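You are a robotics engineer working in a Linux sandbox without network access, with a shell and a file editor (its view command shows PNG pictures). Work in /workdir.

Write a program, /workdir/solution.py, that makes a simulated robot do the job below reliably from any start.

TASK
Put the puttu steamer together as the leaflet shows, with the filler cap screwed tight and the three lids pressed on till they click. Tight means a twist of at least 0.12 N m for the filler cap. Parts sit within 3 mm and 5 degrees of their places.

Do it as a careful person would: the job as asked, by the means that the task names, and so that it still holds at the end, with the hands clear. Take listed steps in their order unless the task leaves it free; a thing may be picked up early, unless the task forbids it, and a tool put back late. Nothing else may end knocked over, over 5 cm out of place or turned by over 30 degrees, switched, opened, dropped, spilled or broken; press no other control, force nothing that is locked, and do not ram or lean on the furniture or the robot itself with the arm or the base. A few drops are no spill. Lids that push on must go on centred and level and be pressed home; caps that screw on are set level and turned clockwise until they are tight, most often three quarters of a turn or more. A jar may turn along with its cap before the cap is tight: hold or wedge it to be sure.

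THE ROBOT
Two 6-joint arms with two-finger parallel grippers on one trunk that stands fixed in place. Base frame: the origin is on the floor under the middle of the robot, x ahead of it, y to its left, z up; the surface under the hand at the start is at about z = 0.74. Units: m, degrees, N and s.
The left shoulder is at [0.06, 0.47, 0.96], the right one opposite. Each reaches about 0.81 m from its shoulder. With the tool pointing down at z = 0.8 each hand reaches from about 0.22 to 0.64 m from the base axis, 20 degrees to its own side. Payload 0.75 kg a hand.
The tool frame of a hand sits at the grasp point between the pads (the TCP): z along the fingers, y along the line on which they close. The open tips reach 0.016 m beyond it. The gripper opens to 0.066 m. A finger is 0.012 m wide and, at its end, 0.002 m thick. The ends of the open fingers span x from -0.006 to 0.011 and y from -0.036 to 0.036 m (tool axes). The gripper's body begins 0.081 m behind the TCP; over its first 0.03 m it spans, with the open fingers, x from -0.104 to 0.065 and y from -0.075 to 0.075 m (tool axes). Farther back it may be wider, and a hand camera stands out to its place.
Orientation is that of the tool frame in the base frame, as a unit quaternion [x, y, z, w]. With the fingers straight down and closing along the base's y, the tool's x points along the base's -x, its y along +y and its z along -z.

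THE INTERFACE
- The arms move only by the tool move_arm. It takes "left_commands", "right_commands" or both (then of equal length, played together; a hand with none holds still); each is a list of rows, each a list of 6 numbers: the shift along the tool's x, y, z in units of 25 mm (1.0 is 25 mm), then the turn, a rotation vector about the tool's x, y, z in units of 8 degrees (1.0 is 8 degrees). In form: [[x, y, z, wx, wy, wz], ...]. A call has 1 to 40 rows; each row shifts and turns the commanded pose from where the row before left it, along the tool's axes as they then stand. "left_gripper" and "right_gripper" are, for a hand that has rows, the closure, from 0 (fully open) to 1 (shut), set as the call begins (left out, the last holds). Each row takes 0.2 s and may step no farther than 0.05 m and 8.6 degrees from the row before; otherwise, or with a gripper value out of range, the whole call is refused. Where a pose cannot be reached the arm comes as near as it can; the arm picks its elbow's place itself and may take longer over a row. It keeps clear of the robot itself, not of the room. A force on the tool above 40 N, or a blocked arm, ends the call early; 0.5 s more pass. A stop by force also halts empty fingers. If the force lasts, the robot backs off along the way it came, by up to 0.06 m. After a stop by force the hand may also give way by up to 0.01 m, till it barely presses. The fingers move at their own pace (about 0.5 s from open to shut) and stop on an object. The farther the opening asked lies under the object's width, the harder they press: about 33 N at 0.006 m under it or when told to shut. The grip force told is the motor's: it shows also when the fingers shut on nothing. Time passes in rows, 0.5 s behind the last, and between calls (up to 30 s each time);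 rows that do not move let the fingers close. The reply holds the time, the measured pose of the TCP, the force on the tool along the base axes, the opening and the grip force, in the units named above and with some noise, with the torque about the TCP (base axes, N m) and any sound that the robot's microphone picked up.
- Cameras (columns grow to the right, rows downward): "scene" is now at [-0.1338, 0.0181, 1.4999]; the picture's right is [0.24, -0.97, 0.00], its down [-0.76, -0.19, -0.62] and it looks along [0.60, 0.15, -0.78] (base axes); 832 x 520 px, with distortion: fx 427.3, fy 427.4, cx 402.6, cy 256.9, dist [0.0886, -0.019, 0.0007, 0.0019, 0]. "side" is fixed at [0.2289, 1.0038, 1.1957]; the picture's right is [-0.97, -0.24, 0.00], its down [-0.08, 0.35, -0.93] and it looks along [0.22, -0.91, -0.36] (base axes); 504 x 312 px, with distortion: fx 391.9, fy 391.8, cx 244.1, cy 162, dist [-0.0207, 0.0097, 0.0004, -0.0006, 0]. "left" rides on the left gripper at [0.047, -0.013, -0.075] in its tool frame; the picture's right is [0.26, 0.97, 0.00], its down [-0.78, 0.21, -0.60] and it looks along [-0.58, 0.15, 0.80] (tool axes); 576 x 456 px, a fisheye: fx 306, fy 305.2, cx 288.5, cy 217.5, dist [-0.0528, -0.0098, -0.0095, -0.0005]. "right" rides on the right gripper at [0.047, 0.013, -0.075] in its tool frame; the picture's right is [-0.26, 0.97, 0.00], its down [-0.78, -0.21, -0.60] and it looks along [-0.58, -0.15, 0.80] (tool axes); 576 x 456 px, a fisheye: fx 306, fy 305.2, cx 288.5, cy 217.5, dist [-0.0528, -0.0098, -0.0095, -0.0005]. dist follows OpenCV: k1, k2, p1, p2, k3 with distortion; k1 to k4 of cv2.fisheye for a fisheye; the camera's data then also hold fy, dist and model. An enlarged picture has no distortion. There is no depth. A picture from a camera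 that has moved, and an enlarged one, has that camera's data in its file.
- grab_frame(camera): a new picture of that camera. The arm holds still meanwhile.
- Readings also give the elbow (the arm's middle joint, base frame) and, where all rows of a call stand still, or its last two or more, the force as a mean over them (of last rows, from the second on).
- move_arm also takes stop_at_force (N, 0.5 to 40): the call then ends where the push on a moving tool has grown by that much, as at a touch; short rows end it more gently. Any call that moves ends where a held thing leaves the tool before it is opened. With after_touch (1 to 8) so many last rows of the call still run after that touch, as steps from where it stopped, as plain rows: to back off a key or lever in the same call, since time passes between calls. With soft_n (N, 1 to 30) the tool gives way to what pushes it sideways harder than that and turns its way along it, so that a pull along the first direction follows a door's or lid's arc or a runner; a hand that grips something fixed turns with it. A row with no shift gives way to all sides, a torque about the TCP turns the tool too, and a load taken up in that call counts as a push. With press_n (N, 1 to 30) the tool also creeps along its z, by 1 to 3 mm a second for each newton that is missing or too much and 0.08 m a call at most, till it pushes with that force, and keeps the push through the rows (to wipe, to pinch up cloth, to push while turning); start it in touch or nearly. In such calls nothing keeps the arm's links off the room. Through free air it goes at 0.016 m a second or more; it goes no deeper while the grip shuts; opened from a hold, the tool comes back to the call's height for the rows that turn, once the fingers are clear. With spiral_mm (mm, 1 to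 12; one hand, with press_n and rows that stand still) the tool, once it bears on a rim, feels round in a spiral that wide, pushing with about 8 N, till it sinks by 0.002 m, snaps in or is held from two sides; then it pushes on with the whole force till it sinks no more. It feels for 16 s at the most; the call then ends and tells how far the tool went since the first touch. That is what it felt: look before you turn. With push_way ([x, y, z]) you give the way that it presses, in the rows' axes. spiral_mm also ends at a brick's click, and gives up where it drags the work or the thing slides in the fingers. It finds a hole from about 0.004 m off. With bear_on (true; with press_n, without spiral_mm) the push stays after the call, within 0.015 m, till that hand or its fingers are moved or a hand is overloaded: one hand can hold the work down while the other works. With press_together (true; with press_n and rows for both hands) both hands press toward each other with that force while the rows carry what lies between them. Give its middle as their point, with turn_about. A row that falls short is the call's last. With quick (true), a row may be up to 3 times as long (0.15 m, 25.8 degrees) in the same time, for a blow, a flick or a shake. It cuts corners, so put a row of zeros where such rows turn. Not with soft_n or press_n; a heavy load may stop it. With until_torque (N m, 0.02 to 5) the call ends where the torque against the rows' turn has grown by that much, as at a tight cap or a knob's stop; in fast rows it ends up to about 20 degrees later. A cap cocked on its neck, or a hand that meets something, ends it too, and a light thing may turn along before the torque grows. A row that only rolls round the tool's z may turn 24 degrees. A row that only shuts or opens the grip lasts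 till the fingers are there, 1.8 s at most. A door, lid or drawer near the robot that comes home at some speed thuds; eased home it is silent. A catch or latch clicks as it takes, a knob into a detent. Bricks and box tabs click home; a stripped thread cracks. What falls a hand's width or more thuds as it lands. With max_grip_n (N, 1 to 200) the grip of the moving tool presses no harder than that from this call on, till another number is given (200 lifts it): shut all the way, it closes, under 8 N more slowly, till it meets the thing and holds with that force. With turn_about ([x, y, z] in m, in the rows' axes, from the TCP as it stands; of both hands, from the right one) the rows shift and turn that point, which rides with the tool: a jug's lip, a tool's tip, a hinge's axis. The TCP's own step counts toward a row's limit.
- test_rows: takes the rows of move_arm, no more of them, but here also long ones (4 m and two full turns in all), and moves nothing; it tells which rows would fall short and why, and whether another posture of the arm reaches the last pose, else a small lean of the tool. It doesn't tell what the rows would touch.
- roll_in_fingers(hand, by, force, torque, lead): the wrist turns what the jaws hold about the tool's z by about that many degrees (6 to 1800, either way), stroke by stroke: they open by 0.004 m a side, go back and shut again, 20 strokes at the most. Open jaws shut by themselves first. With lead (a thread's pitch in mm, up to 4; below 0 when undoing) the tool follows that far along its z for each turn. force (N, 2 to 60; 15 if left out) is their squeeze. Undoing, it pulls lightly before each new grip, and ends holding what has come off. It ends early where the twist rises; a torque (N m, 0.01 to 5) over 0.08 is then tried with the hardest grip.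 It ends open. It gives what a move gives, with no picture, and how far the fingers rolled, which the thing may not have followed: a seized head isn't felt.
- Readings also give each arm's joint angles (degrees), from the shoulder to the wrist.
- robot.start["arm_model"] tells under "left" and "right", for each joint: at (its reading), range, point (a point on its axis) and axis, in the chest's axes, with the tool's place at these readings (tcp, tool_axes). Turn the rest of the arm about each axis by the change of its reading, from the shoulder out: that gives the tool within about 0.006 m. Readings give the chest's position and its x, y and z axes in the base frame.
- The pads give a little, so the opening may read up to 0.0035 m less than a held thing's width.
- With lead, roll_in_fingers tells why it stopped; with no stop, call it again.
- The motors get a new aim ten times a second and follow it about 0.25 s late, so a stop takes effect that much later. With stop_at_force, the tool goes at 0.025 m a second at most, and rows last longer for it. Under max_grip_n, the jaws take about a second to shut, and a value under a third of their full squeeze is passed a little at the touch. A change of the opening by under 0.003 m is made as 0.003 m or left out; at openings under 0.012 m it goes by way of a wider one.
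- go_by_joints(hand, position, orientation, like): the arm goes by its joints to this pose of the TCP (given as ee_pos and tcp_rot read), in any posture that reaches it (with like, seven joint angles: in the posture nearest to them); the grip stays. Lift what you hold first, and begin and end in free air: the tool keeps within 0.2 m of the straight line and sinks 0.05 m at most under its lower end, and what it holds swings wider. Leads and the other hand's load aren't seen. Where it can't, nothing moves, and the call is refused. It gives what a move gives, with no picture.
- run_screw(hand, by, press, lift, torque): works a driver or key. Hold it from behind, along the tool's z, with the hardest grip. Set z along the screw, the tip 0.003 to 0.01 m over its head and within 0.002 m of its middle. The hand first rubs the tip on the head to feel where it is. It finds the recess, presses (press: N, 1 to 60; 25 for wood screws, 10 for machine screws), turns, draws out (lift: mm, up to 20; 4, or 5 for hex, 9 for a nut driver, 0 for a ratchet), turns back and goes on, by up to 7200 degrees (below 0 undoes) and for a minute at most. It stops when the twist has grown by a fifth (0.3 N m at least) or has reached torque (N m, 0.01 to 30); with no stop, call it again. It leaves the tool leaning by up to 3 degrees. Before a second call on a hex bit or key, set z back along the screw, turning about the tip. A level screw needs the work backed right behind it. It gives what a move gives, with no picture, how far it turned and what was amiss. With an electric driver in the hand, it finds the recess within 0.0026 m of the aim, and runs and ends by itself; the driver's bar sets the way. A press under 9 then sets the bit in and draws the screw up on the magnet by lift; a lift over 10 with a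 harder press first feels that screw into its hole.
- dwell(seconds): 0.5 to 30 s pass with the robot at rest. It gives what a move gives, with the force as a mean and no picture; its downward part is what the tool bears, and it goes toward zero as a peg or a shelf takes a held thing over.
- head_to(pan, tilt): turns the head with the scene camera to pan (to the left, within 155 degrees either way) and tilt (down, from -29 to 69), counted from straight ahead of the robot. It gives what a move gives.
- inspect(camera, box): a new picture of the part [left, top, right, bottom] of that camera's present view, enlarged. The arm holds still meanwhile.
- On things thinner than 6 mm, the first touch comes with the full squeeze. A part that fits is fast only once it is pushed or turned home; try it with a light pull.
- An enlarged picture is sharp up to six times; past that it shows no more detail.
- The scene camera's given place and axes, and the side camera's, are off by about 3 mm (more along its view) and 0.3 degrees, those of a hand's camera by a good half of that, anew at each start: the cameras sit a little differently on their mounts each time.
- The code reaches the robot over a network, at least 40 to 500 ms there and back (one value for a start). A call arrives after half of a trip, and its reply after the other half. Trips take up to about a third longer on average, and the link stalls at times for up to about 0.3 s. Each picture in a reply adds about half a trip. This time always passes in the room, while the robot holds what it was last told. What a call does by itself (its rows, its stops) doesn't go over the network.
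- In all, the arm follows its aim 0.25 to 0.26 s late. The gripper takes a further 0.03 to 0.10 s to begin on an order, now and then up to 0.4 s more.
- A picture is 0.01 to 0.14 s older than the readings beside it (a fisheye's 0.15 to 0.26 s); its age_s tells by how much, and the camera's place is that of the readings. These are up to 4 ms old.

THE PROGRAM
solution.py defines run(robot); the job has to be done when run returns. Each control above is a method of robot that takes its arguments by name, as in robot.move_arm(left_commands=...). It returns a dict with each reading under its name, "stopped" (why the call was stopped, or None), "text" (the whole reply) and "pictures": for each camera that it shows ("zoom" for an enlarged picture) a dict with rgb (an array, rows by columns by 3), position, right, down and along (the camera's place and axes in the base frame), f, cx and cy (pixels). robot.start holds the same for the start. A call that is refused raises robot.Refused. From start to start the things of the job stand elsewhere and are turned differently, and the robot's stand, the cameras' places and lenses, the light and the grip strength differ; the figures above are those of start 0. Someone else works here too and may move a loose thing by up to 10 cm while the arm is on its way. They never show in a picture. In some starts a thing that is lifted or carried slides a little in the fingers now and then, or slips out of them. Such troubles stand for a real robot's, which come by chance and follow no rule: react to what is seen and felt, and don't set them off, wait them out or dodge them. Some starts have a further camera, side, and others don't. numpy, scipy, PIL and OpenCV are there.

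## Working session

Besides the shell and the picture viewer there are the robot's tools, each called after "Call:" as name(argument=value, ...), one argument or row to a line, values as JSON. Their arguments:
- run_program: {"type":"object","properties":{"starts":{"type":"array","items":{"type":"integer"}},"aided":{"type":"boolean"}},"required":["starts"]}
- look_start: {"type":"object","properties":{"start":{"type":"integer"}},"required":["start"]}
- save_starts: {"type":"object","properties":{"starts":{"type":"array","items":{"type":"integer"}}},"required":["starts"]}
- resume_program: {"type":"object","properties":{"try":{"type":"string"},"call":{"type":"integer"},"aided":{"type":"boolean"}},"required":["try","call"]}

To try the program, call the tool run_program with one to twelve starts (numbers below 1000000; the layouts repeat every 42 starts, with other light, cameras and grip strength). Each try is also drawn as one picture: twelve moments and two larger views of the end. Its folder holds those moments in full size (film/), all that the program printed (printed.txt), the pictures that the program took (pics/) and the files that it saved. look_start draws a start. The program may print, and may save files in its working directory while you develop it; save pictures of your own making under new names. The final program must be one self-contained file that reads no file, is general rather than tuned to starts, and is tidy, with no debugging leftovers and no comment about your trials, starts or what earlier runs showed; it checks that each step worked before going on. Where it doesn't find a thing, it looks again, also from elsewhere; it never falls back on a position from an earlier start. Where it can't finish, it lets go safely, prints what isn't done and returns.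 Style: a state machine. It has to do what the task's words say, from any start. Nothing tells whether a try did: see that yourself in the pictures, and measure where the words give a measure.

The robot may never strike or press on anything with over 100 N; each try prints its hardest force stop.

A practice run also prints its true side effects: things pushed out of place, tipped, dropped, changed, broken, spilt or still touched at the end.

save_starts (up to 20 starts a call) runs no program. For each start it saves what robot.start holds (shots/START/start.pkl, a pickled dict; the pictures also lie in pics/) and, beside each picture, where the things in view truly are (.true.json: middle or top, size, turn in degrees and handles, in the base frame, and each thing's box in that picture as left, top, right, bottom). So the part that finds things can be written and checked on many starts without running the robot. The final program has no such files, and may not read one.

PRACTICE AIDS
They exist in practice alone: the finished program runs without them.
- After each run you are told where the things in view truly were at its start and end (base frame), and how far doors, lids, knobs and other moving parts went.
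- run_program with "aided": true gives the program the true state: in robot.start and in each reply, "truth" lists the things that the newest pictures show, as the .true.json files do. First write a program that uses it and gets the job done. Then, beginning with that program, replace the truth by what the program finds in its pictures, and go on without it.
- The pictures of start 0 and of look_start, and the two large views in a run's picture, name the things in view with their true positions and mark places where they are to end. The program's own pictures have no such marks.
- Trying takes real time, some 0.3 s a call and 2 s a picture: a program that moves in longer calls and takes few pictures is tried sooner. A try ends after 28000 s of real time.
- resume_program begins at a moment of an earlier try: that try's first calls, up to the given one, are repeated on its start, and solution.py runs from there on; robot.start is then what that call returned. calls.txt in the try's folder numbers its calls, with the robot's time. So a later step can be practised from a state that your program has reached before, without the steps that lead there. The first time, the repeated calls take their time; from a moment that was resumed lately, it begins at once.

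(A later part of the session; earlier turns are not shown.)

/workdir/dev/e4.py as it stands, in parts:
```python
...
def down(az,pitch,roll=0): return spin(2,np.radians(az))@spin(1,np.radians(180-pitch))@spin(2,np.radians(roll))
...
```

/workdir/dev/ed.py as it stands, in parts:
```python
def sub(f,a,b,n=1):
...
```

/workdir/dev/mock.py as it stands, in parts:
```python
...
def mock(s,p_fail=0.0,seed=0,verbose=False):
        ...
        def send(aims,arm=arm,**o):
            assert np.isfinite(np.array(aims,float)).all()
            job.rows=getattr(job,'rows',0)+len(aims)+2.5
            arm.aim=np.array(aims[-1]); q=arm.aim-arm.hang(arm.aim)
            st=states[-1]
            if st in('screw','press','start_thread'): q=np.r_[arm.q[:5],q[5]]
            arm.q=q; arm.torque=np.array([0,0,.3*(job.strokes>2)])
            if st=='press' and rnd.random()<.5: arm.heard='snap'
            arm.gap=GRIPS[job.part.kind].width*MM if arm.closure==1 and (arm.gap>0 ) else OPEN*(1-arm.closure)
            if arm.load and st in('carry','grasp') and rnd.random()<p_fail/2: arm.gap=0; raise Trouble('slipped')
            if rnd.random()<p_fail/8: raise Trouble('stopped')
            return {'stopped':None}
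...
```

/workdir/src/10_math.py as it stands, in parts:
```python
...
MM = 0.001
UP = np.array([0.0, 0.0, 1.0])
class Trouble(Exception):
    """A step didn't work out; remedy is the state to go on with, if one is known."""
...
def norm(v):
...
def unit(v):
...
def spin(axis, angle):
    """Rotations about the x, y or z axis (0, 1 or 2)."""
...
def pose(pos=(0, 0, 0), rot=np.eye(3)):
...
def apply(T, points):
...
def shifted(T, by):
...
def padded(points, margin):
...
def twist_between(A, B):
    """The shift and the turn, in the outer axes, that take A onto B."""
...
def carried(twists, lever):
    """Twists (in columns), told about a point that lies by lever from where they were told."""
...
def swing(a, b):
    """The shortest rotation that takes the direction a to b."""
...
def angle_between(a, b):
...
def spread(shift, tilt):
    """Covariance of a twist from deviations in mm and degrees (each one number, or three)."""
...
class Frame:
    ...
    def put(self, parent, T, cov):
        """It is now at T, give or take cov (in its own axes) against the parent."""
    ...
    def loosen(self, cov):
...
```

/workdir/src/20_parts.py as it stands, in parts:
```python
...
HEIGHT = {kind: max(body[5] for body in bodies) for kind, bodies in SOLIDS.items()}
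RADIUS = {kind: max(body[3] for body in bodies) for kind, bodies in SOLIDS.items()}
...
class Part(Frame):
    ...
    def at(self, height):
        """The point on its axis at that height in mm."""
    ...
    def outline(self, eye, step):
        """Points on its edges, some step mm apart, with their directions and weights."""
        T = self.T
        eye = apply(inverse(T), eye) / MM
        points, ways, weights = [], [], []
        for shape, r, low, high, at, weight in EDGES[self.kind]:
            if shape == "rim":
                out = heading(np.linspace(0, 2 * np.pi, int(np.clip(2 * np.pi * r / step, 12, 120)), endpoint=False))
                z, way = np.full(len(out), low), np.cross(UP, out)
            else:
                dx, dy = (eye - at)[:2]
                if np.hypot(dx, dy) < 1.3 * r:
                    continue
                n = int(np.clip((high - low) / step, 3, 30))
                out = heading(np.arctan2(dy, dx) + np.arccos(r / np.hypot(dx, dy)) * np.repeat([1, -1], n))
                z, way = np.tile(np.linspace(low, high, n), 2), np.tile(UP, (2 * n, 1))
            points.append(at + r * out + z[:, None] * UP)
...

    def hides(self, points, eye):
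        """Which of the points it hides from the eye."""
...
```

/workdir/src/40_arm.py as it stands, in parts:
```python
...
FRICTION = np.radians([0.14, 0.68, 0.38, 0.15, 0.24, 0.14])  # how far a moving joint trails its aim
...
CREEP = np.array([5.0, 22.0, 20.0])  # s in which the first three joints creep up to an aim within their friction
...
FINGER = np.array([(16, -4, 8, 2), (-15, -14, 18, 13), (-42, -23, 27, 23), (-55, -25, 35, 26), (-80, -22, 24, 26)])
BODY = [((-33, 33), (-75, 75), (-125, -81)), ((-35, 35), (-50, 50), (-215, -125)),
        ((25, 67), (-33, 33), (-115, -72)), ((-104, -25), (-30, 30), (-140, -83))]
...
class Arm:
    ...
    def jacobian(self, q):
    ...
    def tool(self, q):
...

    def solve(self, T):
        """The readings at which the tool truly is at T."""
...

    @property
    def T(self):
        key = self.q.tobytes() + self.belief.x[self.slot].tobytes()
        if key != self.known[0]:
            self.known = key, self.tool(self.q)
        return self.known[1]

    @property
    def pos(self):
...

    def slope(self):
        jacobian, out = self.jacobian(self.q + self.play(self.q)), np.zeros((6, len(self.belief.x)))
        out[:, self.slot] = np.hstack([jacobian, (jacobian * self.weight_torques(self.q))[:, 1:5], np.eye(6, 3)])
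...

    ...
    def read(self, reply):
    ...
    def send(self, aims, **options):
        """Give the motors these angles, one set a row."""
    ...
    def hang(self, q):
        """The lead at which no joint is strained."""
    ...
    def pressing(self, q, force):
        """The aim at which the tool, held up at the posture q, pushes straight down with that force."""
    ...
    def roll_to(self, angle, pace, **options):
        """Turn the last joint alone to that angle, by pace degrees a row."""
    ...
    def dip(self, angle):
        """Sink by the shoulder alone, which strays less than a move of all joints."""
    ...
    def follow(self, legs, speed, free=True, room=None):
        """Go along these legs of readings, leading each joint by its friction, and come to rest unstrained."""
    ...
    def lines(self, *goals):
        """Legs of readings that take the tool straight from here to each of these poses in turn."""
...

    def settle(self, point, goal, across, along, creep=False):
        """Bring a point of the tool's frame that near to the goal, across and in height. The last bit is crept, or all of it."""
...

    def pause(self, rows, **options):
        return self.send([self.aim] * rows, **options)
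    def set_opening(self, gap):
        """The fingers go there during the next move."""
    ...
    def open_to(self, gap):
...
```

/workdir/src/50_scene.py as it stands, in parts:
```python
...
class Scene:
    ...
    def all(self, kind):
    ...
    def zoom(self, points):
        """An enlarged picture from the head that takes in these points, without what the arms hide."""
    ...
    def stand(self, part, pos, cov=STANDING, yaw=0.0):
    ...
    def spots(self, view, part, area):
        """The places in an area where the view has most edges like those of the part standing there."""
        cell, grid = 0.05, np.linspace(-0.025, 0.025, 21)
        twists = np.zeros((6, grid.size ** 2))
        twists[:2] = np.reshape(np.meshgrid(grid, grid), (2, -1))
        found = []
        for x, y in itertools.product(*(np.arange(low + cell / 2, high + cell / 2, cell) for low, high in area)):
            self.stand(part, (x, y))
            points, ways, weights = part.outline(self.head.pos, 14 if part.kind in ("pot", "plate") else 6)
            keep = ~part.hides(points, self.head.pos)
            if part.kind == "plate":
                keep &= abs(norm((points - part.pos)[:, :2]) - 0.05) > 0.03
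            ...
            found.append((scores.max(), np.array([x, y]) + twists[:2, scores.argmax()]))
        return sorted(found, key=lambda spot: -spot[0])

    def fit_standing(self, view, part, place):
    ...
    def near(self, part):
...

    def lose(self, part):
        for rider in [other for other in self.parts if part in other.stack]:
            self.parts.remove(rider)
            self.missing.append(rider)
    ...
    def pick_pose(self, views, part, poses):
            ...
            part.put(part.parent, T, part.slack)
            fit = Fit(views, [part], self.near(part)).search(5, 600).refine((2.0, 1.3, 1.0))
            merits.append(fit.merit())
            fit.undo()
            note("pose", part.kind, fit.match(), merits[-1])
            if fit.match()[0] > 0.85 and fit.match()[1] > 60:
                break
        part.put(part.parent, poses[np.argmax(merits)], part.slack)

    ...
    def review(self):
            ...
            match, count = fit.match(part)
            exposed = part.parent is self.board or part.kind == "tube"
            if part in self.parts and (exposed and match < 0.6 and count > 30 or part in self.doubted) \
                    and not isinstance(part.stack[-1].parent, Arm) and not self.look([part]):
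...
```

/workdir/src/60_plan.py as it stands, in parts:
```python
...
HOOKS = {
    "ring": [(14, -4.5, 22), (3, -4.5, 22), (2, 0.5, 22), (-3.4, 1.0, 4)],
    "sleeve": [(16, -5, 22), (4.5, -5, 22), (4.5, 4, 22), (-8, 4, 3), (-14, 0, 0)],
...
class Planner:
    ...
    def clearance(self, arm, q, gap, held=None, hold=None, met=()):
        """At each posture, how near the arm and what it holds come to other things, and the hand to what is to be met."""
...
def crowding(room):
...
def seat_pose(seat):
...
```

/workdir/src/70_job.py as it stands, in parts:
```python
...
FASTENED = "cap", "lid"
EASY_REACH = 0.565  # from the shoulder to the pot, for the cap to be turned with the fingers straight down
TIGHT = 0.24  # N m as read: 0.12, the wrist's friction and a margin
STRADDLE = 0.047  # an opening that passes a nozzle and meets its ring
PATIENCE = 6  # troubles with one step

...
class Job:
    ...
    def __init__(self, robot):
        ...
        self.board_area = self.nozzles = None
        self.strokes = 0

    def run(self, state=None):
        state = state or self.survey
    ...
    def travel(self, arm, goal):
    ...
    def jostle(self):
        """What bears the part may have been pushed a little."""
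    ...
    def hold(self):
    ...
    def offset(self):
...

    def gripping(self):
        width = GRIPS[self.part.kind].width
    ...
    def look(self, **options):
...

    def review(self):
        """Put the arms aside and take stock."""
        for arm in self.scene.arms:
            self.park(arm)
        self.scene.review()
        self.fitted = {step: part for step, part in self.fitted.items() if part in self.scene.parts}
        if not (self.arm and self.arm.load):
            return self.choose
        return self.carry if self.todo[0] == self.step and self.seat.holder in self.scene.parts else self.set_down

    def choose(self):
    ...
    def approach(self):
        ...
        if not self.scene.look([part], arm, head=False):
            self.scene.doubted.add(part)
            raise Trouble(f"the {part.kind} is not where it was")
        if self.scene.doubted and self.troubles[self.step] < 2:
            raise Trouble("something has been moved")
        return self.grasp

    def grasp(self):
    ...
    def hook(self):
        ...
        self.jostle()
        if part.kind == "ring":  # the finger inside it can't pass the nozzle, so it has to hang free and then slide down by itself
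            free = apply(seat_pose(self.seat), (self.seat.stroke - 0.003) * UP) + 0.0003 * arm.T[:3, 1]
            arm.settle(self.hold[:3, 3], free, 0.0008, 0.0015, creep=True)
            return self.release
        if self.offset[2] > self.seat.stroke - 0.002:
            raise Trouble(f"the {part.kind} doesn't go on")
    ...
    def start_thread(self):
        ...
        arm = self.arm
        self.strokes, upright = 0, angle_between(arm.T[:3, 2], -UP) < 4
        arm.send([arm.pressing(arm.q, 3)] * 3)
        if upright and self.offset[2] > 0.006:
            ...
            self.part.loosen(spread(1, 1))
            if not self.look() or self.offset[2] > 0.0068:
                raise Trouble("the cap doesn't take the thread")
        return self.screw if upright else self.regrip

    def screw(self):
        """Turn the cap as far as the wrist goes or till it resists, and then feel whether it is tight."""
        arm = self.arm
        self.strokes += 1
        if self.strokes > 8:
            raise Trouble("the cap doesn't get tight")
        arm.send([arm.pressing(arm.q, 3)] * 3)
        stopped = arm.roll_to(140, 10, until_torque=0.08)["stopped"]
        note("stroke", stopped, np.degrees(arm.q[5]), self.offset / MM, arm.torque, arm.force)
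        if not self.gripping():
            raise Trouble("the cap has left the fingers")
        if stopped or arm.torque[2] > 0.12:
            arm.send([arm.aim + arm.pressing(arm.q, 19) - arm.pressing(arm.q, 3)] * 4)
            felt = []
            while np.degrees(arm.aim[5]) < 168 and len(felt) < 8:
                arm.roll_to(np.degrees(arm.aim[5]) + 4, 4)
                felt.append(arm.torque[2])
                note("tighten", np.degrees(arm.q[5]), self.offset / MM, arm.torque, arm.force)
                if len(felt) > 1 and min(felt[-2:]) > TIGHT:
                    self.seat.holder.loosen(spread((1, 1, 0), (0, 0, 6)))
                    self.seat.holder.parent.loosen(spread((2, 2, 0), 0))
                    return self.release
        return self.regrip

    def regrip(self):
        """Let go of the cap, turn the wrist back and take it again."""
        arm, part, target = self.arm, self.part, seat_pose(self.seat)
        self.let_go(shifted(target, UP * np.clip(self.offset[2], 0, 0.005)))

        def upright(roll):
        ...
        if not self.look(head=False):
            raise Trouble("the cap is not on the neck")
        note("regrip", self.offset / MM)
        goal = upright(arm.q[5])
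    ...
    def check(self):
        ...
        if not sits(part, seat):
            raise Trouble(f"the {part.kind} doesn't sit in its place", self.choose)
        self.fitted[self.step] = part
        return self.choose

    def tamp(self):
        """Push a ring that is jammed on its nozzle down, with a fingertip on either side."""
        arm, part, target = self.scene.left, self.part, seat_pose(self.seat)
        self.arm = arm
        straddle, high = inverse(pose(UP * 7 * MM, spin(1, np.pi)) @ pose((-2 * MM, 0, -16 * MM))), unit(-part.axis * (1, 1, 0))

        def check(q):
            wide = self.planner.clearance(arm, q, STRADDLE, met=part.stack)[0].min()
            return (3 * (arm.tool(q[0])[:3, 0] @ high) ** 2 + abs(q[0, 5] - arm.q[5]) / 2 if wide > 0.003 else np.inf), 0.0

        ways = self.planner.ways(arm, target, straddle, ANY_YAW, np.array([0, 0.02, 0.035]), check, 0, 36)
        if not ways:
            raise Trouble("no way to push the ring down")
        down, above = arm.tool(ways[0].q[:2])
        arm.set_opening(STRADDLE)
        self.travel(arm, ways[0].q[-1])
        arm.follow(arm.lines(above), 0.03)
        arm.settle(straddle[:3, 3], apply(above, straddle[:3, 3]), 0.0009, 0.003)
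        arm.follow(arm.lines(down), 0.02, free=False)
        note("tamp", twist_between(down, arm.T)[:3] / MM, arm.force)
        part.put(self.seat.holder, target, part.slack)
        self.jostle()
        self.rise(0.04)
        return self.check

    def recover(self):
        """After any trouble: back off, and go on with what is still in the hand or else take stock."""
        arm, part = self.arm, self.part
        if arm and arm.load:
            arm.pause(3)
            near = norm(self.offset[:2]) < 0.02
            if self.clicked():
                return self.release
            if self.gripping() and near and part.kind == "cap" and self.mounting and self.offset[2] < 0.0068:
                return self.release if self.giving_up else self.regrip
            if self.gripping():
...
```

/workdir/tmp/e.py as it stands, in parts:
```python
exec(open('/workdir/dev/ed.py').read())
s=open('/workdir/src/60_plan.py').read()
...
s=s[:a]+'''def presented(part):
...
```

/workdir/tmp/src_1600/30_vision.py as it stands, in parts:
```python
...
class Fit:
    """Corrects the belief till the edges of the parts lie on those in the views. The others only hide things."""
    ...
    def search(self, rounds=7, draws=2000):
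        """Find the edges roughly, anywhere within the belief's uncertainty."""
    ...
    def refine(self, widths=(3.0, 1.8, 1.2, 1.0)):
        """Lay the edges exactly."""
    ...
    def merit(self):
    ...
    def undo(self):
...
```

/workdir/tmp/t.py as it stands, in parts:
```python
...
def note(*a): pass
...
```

```bash
cd /workdir && grep -v "confirm\|followed\|settle\|pose sieve" runs/025_start48/log.txt | awk '$1>=362 && $1<=395' | cut -c1-190 | grep -v "state \(carry\|align\|enter\|lower\|release\|grasp\)" | head -40; ls runs/025_start48/ov | awk -F_ '$1>=344 && $1<=375' | tr '\n' ' '; python3 dev/mont.py tmp/m.png 3 0.85 runs/025_start48/ov/0344_0a.jpg runs/025_start48/ov/0344_1a.jpg runs/025_start48/ov/0352_1a.jpg runs/025_start48/ov/0362_0a.jpg runs/025_start48/ov/0362_1a.jpg runs/025_start48/ov/0352_0a.jpg
```

```text
 362  760.7 look False 0 0.87/437 sieve 0.65/45 tube 1.00/16 | 0.91/1726 sieve 0.44/112 tube 0.94/230 u 3.1 low:sieve 0.49/157
 362  760.7 look False 1 0.89/437 sieve 0.77/44 tube 1.00/16 | 0.92/1727 sieve 0.47/112 tube 0.95/230 u 2.8 low:sieve 0.55/156
 362  760.7 look False 3 0.85/470 sieve 0.65/82 tube 0.92/12 | 0.92/1712 sieve 0.49/100 tube 0.95/230 u 2.3 low:sieve 0.55/182
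 362  760.7 TROUBLE the sieve is not seen in its place
 362  760.7 state recover [('sieve', 1)] left cpu 95 wall 1553
 364  771.7 state review [('sieve', 1)] left cpu 95 wall 1563
 372  775.4 look False 0 0.84/792 sieve 0.31/181 u 1.1 low:sieve 0.31/181
 372  775.4 look False 1 0.85/794 sieve 0.39/182 u 2.0 low:sieve 0.39/182
 372  775.4 look False 3 0.88/794 sieve 0.53/181 u 1.4 low:sieve 0.53/181
 372  775.4 lost sieve [0.52 0.18 0.99] 0.537 219
 372  775.4 state choose [('sieve', 1)] left cpu 99 wall 1580
 372  775.4 plans [(2.4, 'left', array([0.61, 0.6 , 0.75]), -30)]
 372  775.4 state approach [('sieve', 1)] left cpu 100 wall 1581
 374  784.9 look True 0 0.91/76 sieve 0.91/76 u 0.7 low:
 376  790.0 grasp sieve 0.0095 [ 1.59 -0.34  1.51  0.1  -0.45 -0.02]
 377  792.3 way 1.7099 [ -28.18   29.27   74.47  -14.54   46.39 -152.84] 0.018
 380  798.7 look True 0 0.95/162 sieve 0.00/0 tube 0.00/0 | 0.95/1297 sieve 0.91/117 tube 0.95/158 u 2.0 low:
 380  798.7 seen [  0.06  -0.87 149.76] [ -0.99  -1.88 150.68] 0.462 [ 1.07 -0.2  -0.24  0.27  0.51  0.16]
 384  808.5 enter 136.6 [ -0.65  -1.98 132.71] [-1.4  1.  -2.5]
 385  810.9 lower 112.7082 [ -2.17  -3.11 122.64] [ 5.5 -3.1  9.1]
 385  810.9 TROUBLE the sieve sticks
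 385  810.9 state recover [('sieve', 1)] left cpu 102 wall 1642
 387  814.3 way 2.5689 [ -24.31   33.4    68.05  -25.12   56.9  -126.62] 0.024
 390  817.6 look True 0 0.93/140 sieve 0.00/0 tube 0.00/0 | 0.96/1282 sieve 0.92/116 tube 0.95/157 u 2.9 low:
 390  817.6 seen [ -0.71   0.48 155.1 ] [  1.54   2.53 155.84] 1.4439 [-2.23  1.31 -1.92  0.27 -1.43  0.15]
 393  824.6 enter 136.6 [ -0.77   0.2  131.9 ] [ 1.3 -1.  -0.1]
 394  827.0 lower 111.8981 [ -3.38  -1.06 123.29] [-3.7  2.2  0.9]
 394  827.0 TROUBLE the sieve sticks
 394  827.0 state recover [('sieve', 1)] left cpu 103 wall 1685
0344_0a.jpg 0344_1a.jpg 0346_0a.jpg 0352_0a.jpg 0352_1a.jpg 0362_0a.jpg 0362_0b.jpg 0362_0d.jpg 0362_1a.jpg 0362_1b.jpg 0362_1d.jpg 0372_0a.jpg 0372_0b.jpg 0372_0d.jpg 0374_0a.jpg 
```

View /workdir/tmp/m.png

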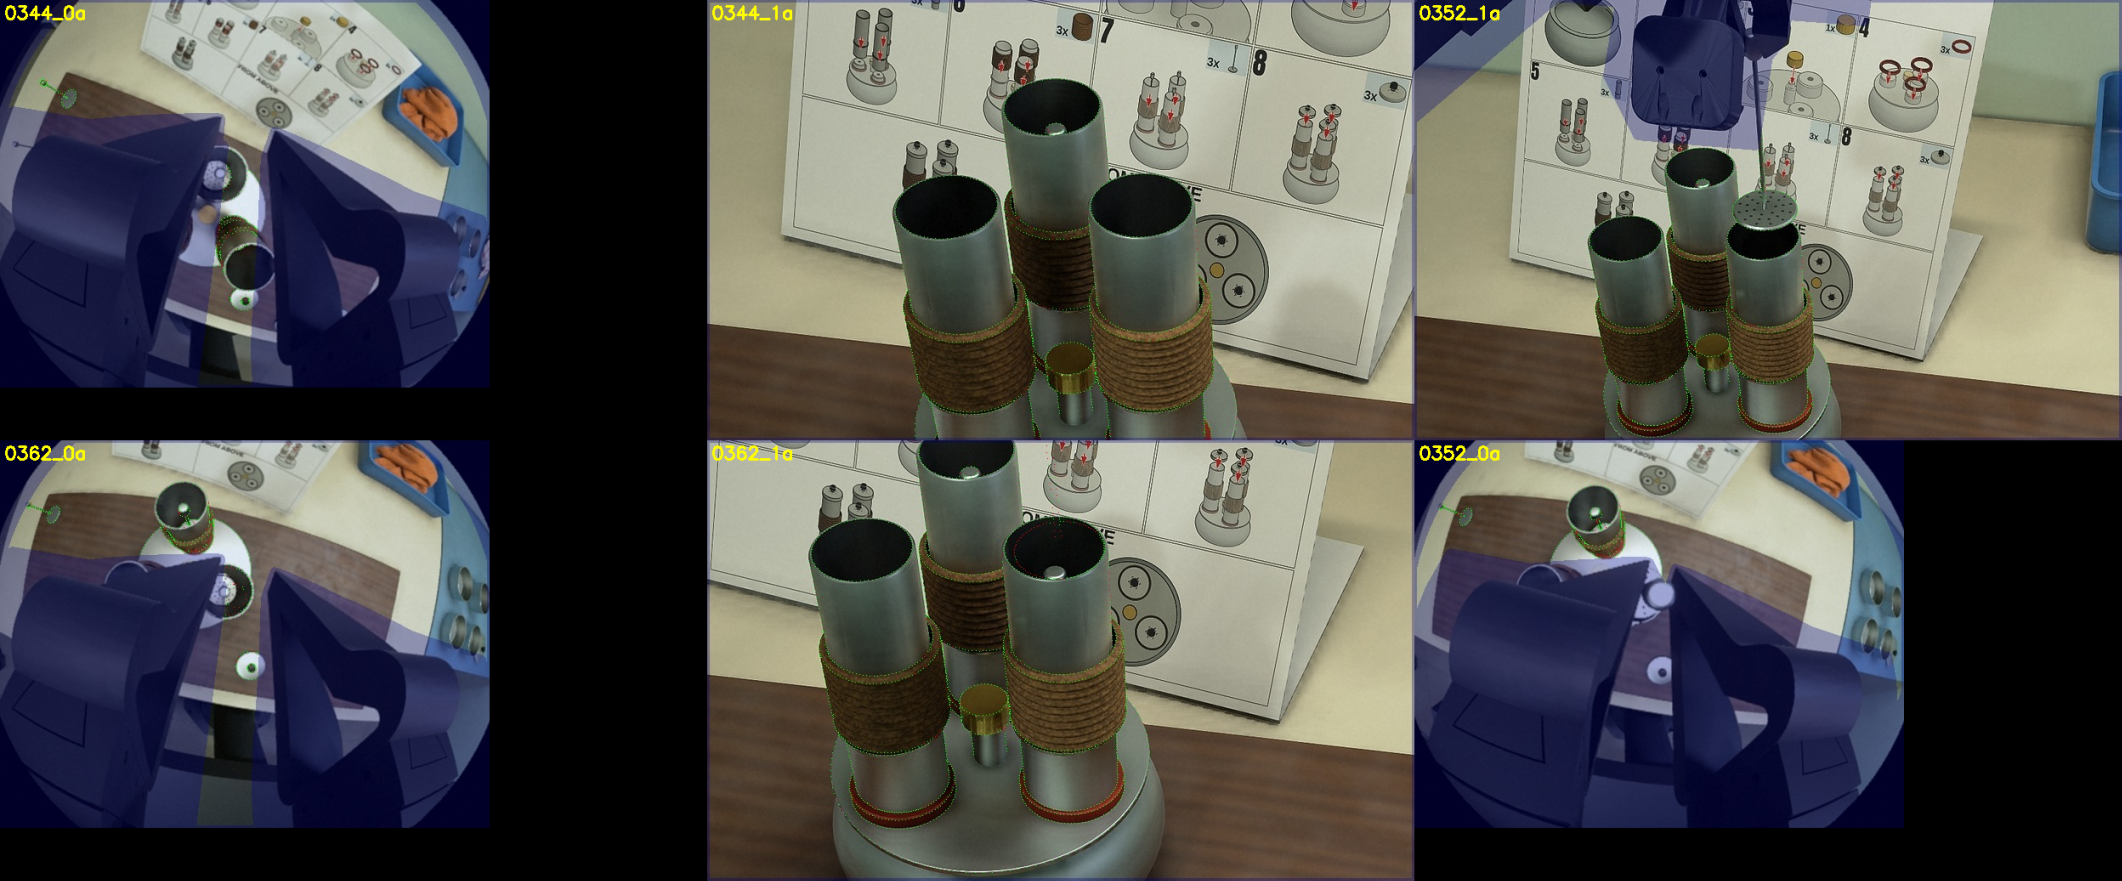

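```bash
cd /workdir
cat dev/fric.py | head -40; cat > dev/fric2.py <<'E'
import re,glob,sys,numpy as np
np.set_printoptions(precision=2,suppress=True,linewidth=200)
F=[];S=[]
for f in sorted(sum([glob.glob(f'/workdir/runs/{r}*/log.txt') for r in sys.argv[1:]],[])):
    last=None
    for l in open(f):
        v=[np.array(x.split(),float) for x in re.findall(r'\[([-\d.e+ ]+)\]',l)]
        if ' followed ' in l:
            w=l.split(); F.append((float(w[3]),w[4]=='True',*v)); last=v
        if ' settle ' in l and last: S.append((*v,last[0],last[5]))
for j,name in enumerate(['waist','shoulder','elbow']):
    print(name)
    for lo,hi in((0,.04),(.04,.1),(.1,1)):
        for sg in(1,-1):
            r=np.array([(f[3][j],f[7][j],f[2][1]) for f in F if lo<=f[0]<hi and f[1] and sg*f[5][j]>0 and sg*f[4][j]>1])
            if len(r): print('  speed',lo,hi,'dir',sg,len(r),'miss mean %.2f sd %.2f'%(r[:,0].mean(),r[:,0].std()),'bias %.2f'%r[:,1].mean())
    a=np.array([(s[2][j],s[3][j],s[1][j],s[5][j]) for s in S])
    for lo,hi in zip(np.r_[-3,np.arange(-1.4,2,.2)],np.r_[np.arange(-1.4,2,.2),3]):
        m=(a[:,0]>=lo)&(a[:,0]<hi)
        if m.sum()>1: print('  lead %.1f..%.1f n %d moved %.2f sd %.2f wanted %.2f'%(lo,hi,m.sum(),a[m,1].mean(),a[m,1].std(),a[m,2].mean()))
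E
python3 dev/fric2.py 025
```

```text
exec(open('/workdir/dev/off.py').read())
import re
arm=load('024_start44',179).scene.left
def data(runs):
    R=[]
    for k,run in enumerate(runs):
        st=''
        for l in open(glob.glob(f'/workdir/runs/{run}*/log.txt')[0]):
            m=re.search(r"state (\w+) \[(.*)\] (\w+)",l)
            if m: st=m[1]
            if ' followed ' in l:
                v=[np.array(x.split(),float) for x in re.findall(r"\[([^\]]*)\]",l)]
                w=l.split(); R.append(dict(run=k,n=int(w[0]),st=st,speed=float(w[3]),free=w[4]=='True',goal=v[0],err=v[1],travel=v[2],last=v[3],lead=v[4],bias=v[5]))
    for r in R:
        r['tq']=arm.weight_torques(np.radians(r['goal'])); r['sag']=-np.degrees(SAG*r['tq'])
    return R
if __name__=='__main__':
    R=data(sys.argv[1:])
    S=160; im=np.full((2*420,3*500,3),255,np.uint8)
    col={'hook':(0,0,255),'grasp':(0,150,0),'align':(255,0,0),'release':(200,0,200),'lower':(0,160,255)}
    for c,j in enumerate((1,2,4)):
        for row in (0,1):
            ox,oy=c*500+250,row*420+210
            cv2.line(im,(ox-240,oy),(ox+240,oy),(200,200,200)); cv2.line(im,(ox,oy-200),(ox,oy+200),(200,200,200))
            for y in (-1,1): cv2.line(im,(ox-240,oy+y*110),(ox+240,oy+y*110),(230,230,230))
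            for x in (-10,-3,-1,-.3,.3,1,3,10): X=int(ox+45*np.arcsinh(x/.3)); cv2.putText(im,str(x),(X-8,oy+200),0,.35,(0,0,0))
            cv2.putText(im,f"joint {j} "+('lead-sag','err')[row]+' vs travel',(ox-240,oy-190),0,.5,(0,0,0))
            for r in R:
                y=(r['lead'][j]-r['sag'][j]) if row==0 else r['err'][j]
                cv2.circle(im,(int(ox+45*np.clip(np.arcsinh(r['travel'][j]/.3),-5.3,5.3)),int(oy-110*y)),2,col.get(r['st'],(90,90,90)),-1)
    cv2.imwrite('/workdir/tmp/m.png',im); print(len(R))
waist
  speed 0 0.04 dir 1 4 miss mean 0.04 sd 0.08 bias -0.03
  speed 0 0.04 dir -1 4 miss mean -0.07 sd 0.04 bias -0.03
  speed 0.04 0.1 dir -1 2 miss mean 0.06 sd 0.06 bias -0.07
  speed 0.1 1 dir 1 63 miss mean -0.02 sd 0.18 bias 0.01
  speed 0.1 1 dir -1 49 miss mean 0.04 sd 0.18 bias -0.01
  lead -0.8..-0.6 n 3 moved -0.10 sd 0.04 wanted -0.42
  lead -0.6..-0.4 n 2 moved -0.09 sd 0.01 wanted -0.41
  lead -0.4..-0.2 n 7 moved -0.08 sd 0.05 wanted -0.11
  lead -0.2..-0.0 n 26 moved -0.02 sd 0.03 wanted -0.04
  lead -0.0..0.2 n 45 moved 0.00 sd 0.01 wanted 0.04
  lead 0.2..0.4 n 30 moved 0.07 sd 0.09 wanted 0.13
shoulder
  speed 0 0.04 dir 1 6 miss mean 0.15 sd 0.40 bias -0.01
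  speed 0 0.04 dir -1 12 miss mean -0.12 sd 0.15 bias 0.01
  speed 0.04 0.1 dir 1 44 miss mean 0.01 sd 0.20 bias 0.01
  speed 0.04 0.1 dir -1 63 miss mean 0.05 sd 0.31 bias -0.02
  speed 0.1 1 dir 1 59 miss mean 0.03 sd 0.25 bias -0.02
  speed 0.1 1 dir -1 55 miss mean 0.02 sd 0.25 bias -0.02
  lead -1.0..-0.8 n 11 moved -0.13 sd 0.16 wanted -0.20
  lead -0.8..-0.6 n 17 moved -0.04 sd 0.02 wanted -0.21
  lead -0.6..-0.4 n 3 moved -0.03 sd 0.04 wanted -0.06
  lead -0.2..-0.0 n 6 moved -0.03 sd 0.03 wanted -0.02
  lead -0.0..0.2 n 4 moved -0.01 sd 0.02 wanted 0.01
  lead 0.2..0.4 n 6 moved -0.01 sd 0.03 wanted 0.03
  lead 0.4..0.6 n 6 moved 0.00 sd 0.02 wanted 0.10
  lead 0.6..0.8 n 14 moved -0.01 sd 0.02 wanted 0.19
  lead 0.8..1.0 n 28 moved 0.00 sd 0.02 wanted 0.30
  lead 1.2..1.4 n 4 moved 0.25 sd 0.21 wanted 0.38
  lead 1.4..1.6 n 8 moved 0.27 sd 0.26 wanted 0.48
  lead 1.6..1.8 n 2 moved 0.26 sd 0.15 wanted 0.67
  lead 1.8..3.0 n 2 moved 0.17 sd 0.15 wanted 0.73
elbow
  speed 0 0.04 dir 1 30 miss mean 0.00 sd 0.29 bias -0.34
  speed 0 0.04 dir -1 3 miss mean -0.34 sd 0.06 bias -0.21
  speed 0.04 0.1 dir 1 27 miss mean -0.04 sd 0.22 bias -0.41
  speed 0.04 0.1 dir -1 58 miss mean -0.07 sd 0.31 bias -0.38
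  speed 0.1 1 dir 1 69 miss mean -0.03 sd 0.24 bias -0.32
  speed 0.1 1 dir -1 47 miss mean 0.03 sd 0.32 bias -0.32
  lead -0.8..-0.6 n 11 moved -0.31 sd 0.30 wanted -0.31
  lead -0.6..-0.4 n 2 moved -0.24 sd 0.16 wanted -0.22
  lead -0.4..-0.2 n 35 moved -0.07 sd 0.21 wanted -0.18
  lead -0.2..-0.0 n 4 moved 0.05 sd 0.16 wanted -0.02
  lead -0.0..0.2 n 4 moved 0.24 sd 0.14 wanted 0.01
  lead 0.2..0.4 n 26 moved 0.09 sd 0.13 wanted 0.13
  lead 0.4..0.6 n 5 moved 0.12 sd 0.09 wanted 0.20
  lead 0.6..0.8 n 17 moved 0.14 sd 0.17 wanted 0.29
  lead 0.8..1.0 n 5 moved 0.12 sd 0.24 wanted 0.40
```

```bash
cd /workdir && cat dev/ed.py && cat > tmp/e1.py <<'E'
exec(open('/workdir/dev/ed.py').read())
# settle
s=open('src/40_arm.py').read()
a=s.index("    def settle("); b=s.index("    def pause(")
s=s[:a]+'''    def settle(self, point, goal, across, along):
        """Bring a point of the tool's frame that near to the goal, across and in height."""
        boost, friction, leeway = np.ones(3), self.friction(self.q)[:3], np.array([across, across, along])
        for _ in range(8):
            now, before = apply(self.T, point), self.q[:3]
            miss = (goal - now) / leeway
            if norm(miss) < 1:
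                break
            slope = carried(self.jacobian(self.q), now - self.pos)[:3, :3] / leeway[:, None]
            step = np.linalg.pinv(slope * (1, 0, 1)) @ miss  # the shoulder only moves by jumps, so do without it if that will do
            if norm(slope @ step - miss) > 0.7:
                step = np.linalg.solve(slope, miss)
            jump = abs(step) > FRICTION[:3] * (0.5, 0.05, 0.5)
            lead = np.where(jump, step + np.sign(step) * friction * boost, 0.85 * np.clip(step * CREEP / 2, -friction, friction))
            rest = self.q + self.hang(self.q)
            self.send([rest + np.pad(lead, (0, 3))] * (4 if jump.any() else 11) + [rest + np.pad(step, (0, 3))])
            note("settle", miss * leeway / MM, np.degrees(step), np.degrees(lead), np.degrees(self.q[:3] - before))
            boost = np.where(jump & ((self.q[:3] - before) * step < 0.4 * step ** 2), boost + 0.25, 1)

'''+s[b:]
open('src/40_arm.py','w').write(s)

# scene
sub('50','''        """The places in an area where the view has most edges like those of the part standing there."""
        cell, grid = 0.05, np.linspace(-0.025, 0.025, 21)''','''        """The places in an area where the view has most edges like those of the part, if it were shifted there."""
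        cell, grid, eye = 0.05, np.linspace(-0.025, 0.025, 21), view.camera.pos''')
sub('50','''        found = []
        for x, y in itertools.product(*(np.arange(low + cell / 2, high + cell / 2, cell) for low, high in area)):
            self.stand(part, (x, y))
            points, ways, weights = part.outline(self.head.pos, 14 if part.kind in ("pot", "plate") else 6)
            keep = ~part.hides(points, self.head.pos)
''','''        found, was = [], part.T
        for x, y in itertools.product(*(np.arange(low + cell / 2, high + cell / 2, cell) for low, high in area)):
            part.put(part.parent, pose((x, y, was[2, 3]), was[:3, :3]), part.slack)
            points, ways, weights = part.outline(eye, 14 if part.kind in ("pot", "plate") else 6)
            keep = ~part.hides(points, eye)
''')
sub('50','''        return sorted(found, key=lambda spot: -spot[0])
''','''        part.put(part.parent, was, part.slack)
        return sorted(found, key=lambda spot: -spot[0])
''')
sub('50','''                continue
            spots = sorted(''','''                continue
            self.stand(wanted[0], (0, 0))
            spots = sorted(''')
sub('50','''    def lose(self, part):
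        for rider in [other for other in self.parts if part in other.stack]:
''','''    def pile(self, part):
        """The part and those that it bears."""
        return [other for other in self.parts if part in other.stack]

    def lose(self, part):
        for rider in self.pile(part):
''')
sub('50','''            fit = Fit(views, [part], self.near(part)).search(5, 600).refine((2.0, 1.3, 1.0))
            merits.append(fit.merit())
            fit.undo()
            note("pose", part.kind, fit.match(), merits[-1])
            if fit.match()[0] > 0.85 and fit.match()[1] > 60:
                break
''','''            fit = Fit(views, self.pile(part), self.near(part)).search(5, 600).refine((2.0, 1.3, 1.0))
            match, count = fit.match()
            merits.append(match - 1 / np.sqrt(count + 1))
            fit.undo()
            note("pose", part.kind, match, count)
            if merits[-1] > 0.78:
                break
''')
sub('50','''    def review(self):
        """With the arms aside: give up the parts that are gone from their places, and search for all that are missing."""
        tiles = self.tiles()
''','''    def retrace(self, plate):
        """Find the plate on the pot again, after it has turned or both have been moved."""
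        pot, area = plate.parent, np.add.outer(plate.pos[:2], (-0.125, 0.125))
        place = self.spots(self.zoom(padded(plate.skin, 0.11)), plate, area)[0][1]
        self.stand(pot, pot.pos[:2] + place - plate.pos[:2], yaw=pot.yaw)
        return self.look([plate], else_at=plate.T @ pose(rot=spin(2, np.radians(sorted(range(-180, 180, 10), key=abs)[1:]))))

    def review(self):
        """With the arms aside: give up the parts that are gone from their places, and search for all that are missing."""
        for plate in self.all("plate"):
            if isinstance(plate.parent, Part) and (self.look([plate], least=0.7) or self.retrace(plate)):
                self.doubted -= set(plate.stack)
        tiles = self.tiles()
''')
sub('50','''            exposed = part.parent is self.board or part.kind == "tube"
''','''            exposed = part.parent is self.board and len(self.pile(part)) == 1 or part.kind == "tube"
''')
sub('10','''    def slope(self):
        """How it moves''','''    @property
    def yaw(self):
        return np.arctan2(self.T[1, 0], self.T[0, 0])

    def slope(self):
        """How it moves''')

# ring
sub('60','(-3.4, 1.0, 4)]','(-3.8, 0.7, 4)]')
sub('70','''        if part.kind == "ring":  # the finger inside it can't pass the nozzle, so it has to hang free and then slide down by itself
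            free = apply(seat_pose(self.seat), (self.seat.stroke - 0.003) * UP) + 0.0003 * arm.T[:3, 1]
            arm.settle(self.hold[:3, 3], free, 0.0008, 0.0015, creep=True)
            return self.release
''','''        if part.kind == "ring":  # the finger inside it can't pass the nozzle, so it is let go just below the top
            for beyond in (0.001, 0.002, 0.003):
                short = self.offset[2] - self.seat.stroke + 0.0025
                if short > 0:
                    arm.dip((short + beyond) / self.reach)
                    note("dip", self.offset / MM - self.seat.stroke / MM * UP, arm.force)
            return self.release
''')
s=open('src/70_job.py').read()
a=s.index("    def tamp("); b=s.index("    def recover(")
s=s[:a]+'''    def tamp(self):
        """Free a ring that hangs askew on its nozzle: with the fingers shut, wipe its high side down and outward."""
        arm, part, target = self.scene.left, self.part, seat_pose(self.seat)
        self.arm, high = arm, unit(-part.axis * (1, 1, 0))
        edge = (part.at(HEIGHT["ring"]) + RADIUS["ring"] * MM * swing(UP, part.axis) @ high - target[:3, 3]) @ high
        start = max(edge - 0.0004, 0.0233)
        path = target[:3, 3] + np.array([(start, 0.016), (start, 0.006), (0.0262, -0.003), (0.0262, -0.007)]) @ (high, UP) + self.seat.stroke * UP
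        over = pose(path[0], np.column_stack([np.cross(high, UP), high, UP]))

        def check(q):
            wide = self.planner.clearance(arm, q, 0, met=part.stack + self.scene.all("cap"))[0].min()
            return (crowding(wide) + abs(q[0, 5] - arm.q[5]) / 2 if wide > 0.003 else np.inf), 0.0

        for lean in (0, 15, -15, 30, -30):
            ways = self.planner.ways(arm, over, pose(FINGERTIPS, spin(1, np.radians(lean) - np.pi)), np.array([0, np.pi]), np.array([-0.023, 0, 0.025]), check)
            if ways:
                break
        else:
            raise Trouble("no way to push the ring down")
        arm.set_opening(0)
        self.travel(arm, ways[0].q[-1])
        self.look(head=False)
        tools = shifted(arm.tool(ways[0].q[1]), path - path[0] + seat_pose(self.seat)[:3, 3] - target[:3, 3])
        arm.follow(arm.lines(tools[0]), 0.03)
        arm.settle(FINGERTIPS, apply(tools[0], FINGERTIPS), 0.001, 0.005)
        arm.follow(arm.lines(*tools[1:]), 0.02, free=False)
        note("tamp", start / MM, twist_between(tools[-1], arm.T)[:3] / MM, arm.force)
        part.put(self.seat.holder, seat_pose(self.seat), part.slack)
        self.jostle()
        arm.follow(arm.lines(shifted(arm.T, 0.004 * high + 0.01 * UP), shifted(arm.T, 0.004 * high + 0.045 * UP)), 0.05)
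        arm.open_to(0.03)
        return self.check

'''+s[b:]
s=s.replace('STRADDLE = 0.047  # an opening that passes a nozzle and meets its ring\n','')
open('src/70_job.py','w').write(s)
sub('40','''BODY = [(''','''FINGERTIPS = np.array([2, 0, 16]) * MM
BODY = [(''')
sub('70','''            raise Trouble(f"the {part.kind} doesn't sit in its place", self.choose)
''','''            hung = part.kind == "ring" and norm(self.offset[:2]) < 0.004 and self.troubles[self.step] % 3 < 2
            raise Trouble(f"the {part.kind} doesn't sit in its place", self.tamp if hung else self.choose)
''')
sub('70','''        if not (self.arm and self.arm.load):
            return self.choose
''','''        if not (self.arm and self.arm.load):
            unchecked = self.part in self.scene.parts and self.part not in self.fitted.values() and self.part.kind not in FASTENED
            return self.check if unchecked and self.mounting and self.part.parent is self.seat.holder else self.choose
''')
sub('70','''            raise Trouble("something has been moved")
        return self.grasp
''','''            raise Trouble("something has been moved")
        return self.regrip if self.threaded else self.grasp
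''')
sub('70','''    def gripping(self):''','''    @property
    def threaded(self):
        """Whether the part is the cap and has come down on its thread, so that it must not be lifted."""
        return self.part.kind == "cap" and self.mounting and norm(self.offset[:2]) < 0.01 and self.offset[2] < 0.0068

    def gripping(self):''')
sub('70','''            if self.gripping() and near and part.kind == "cap" and self.mounting and self.offset[2] < 0.0068:
''','''            if self.gripping() and self.threaded:
''')
sub('70','''            if not self.look() or self.offset[2] > 0.0068:
''','''            if not (self.look() and self.threaded):
''')
s=open('src/70_job.py').read()
a=s.index("    def screw("); b=s.index("    def regrip(")
s=s[:a]+'''    def screw(self):
        """Turn the cap as far as the wrist goes, or till it resists."""
        arm = self.arm
        self.strokes += 1
        if self.strokes > 9:
            raise Trouble("the cap doesn't get tight")
        arm.send([arm.pressing(arm.q, 3)] * 3)
        self.resists = self.resists or bool(arm.roll_to(140, 10, until_torque=0.08)["stopped"]) or arm.torque[2] > 0.12
        note("stroke", self.resists, np.degrees(arm.q[5]), self.offset / MM, arm.torque, arm.force)
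        if not self.gripping():
            raise Trouble("the cap has left the fingers")
        return self.tighten if self.resists else self.regrip

    def tighten(self):
        """Bear down on the cap, which keeps the plate from turning along, and twist it till it is tight."""
        arm, plate, felt = self.arm, self.seat.holder, [0.0]
        arm.send([arm.aim + arm.pressing(arm.q, 19) - arm.pressing(arm.q, 3)] * 4)
        plate.loosen(spread((1, 1, 0), (0, 0, 6)))
        plate.parent.loosen(spread((2, 2, 0), 0))
        while np.degrees(arm.aim[5]) < 168 and len(felt) <= 14:
            arm.roll_to(np.degrees(arm.aim[5]) + 4, 4)
            felt.append(arm.torque[2])
            note("tighten", np.degrees(arm.q[5]), self.offset / MM, arm.torque, arm.force)
            if np.mean(sorted(felt)[-2:]) > TIGHT:
                return self.release
        self.resists = len(felt) <= 14 or np.mean(felt) > 0.1
        return self.regrip

'''+s[b:]
open('src/70_job.py','w').write(s)
sub('70','TIGHT = 0.24','TIGHT = 0.22')
sub('70','''        self.strokes = 0

''','''        self.strokes, self.resists = 0, False

''')
sub('70','''        self.strokes, upright = 0, angle_between(arm.T[:3, 2], -UP) < 4
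''','''        self.strokes, self.resists, upright = 0, False, angle_between(arm.T[:3, 2], -UP) < 4
''')
sub('70','''            raise Trouble("the cap is not on the neck")
''','''            self.scene.doubted.add(part)
            raise Trouble("the cap is not seen on the neck")
''')
E
python3 tmp/e1.py && sed -i "s/if st in('screw','press','start_thread')/if st in('screw','tighten','press','start_thread')/" dev/mock.py && timeout 550 python3 dev/mock.py 0 1
```

```text
def sub(f,a,b,n=1):
    import glob
    f=glob.glob(f'/workdir/src/{f}*')[0]
    s=open(f).read(); assert s.count(a)>=1,(f,a); open(f,'w').write(s.replace(a,b,n))
1 187 states {} 0 troubles: The steamer is put together. cpu 42s sim 698s 
```

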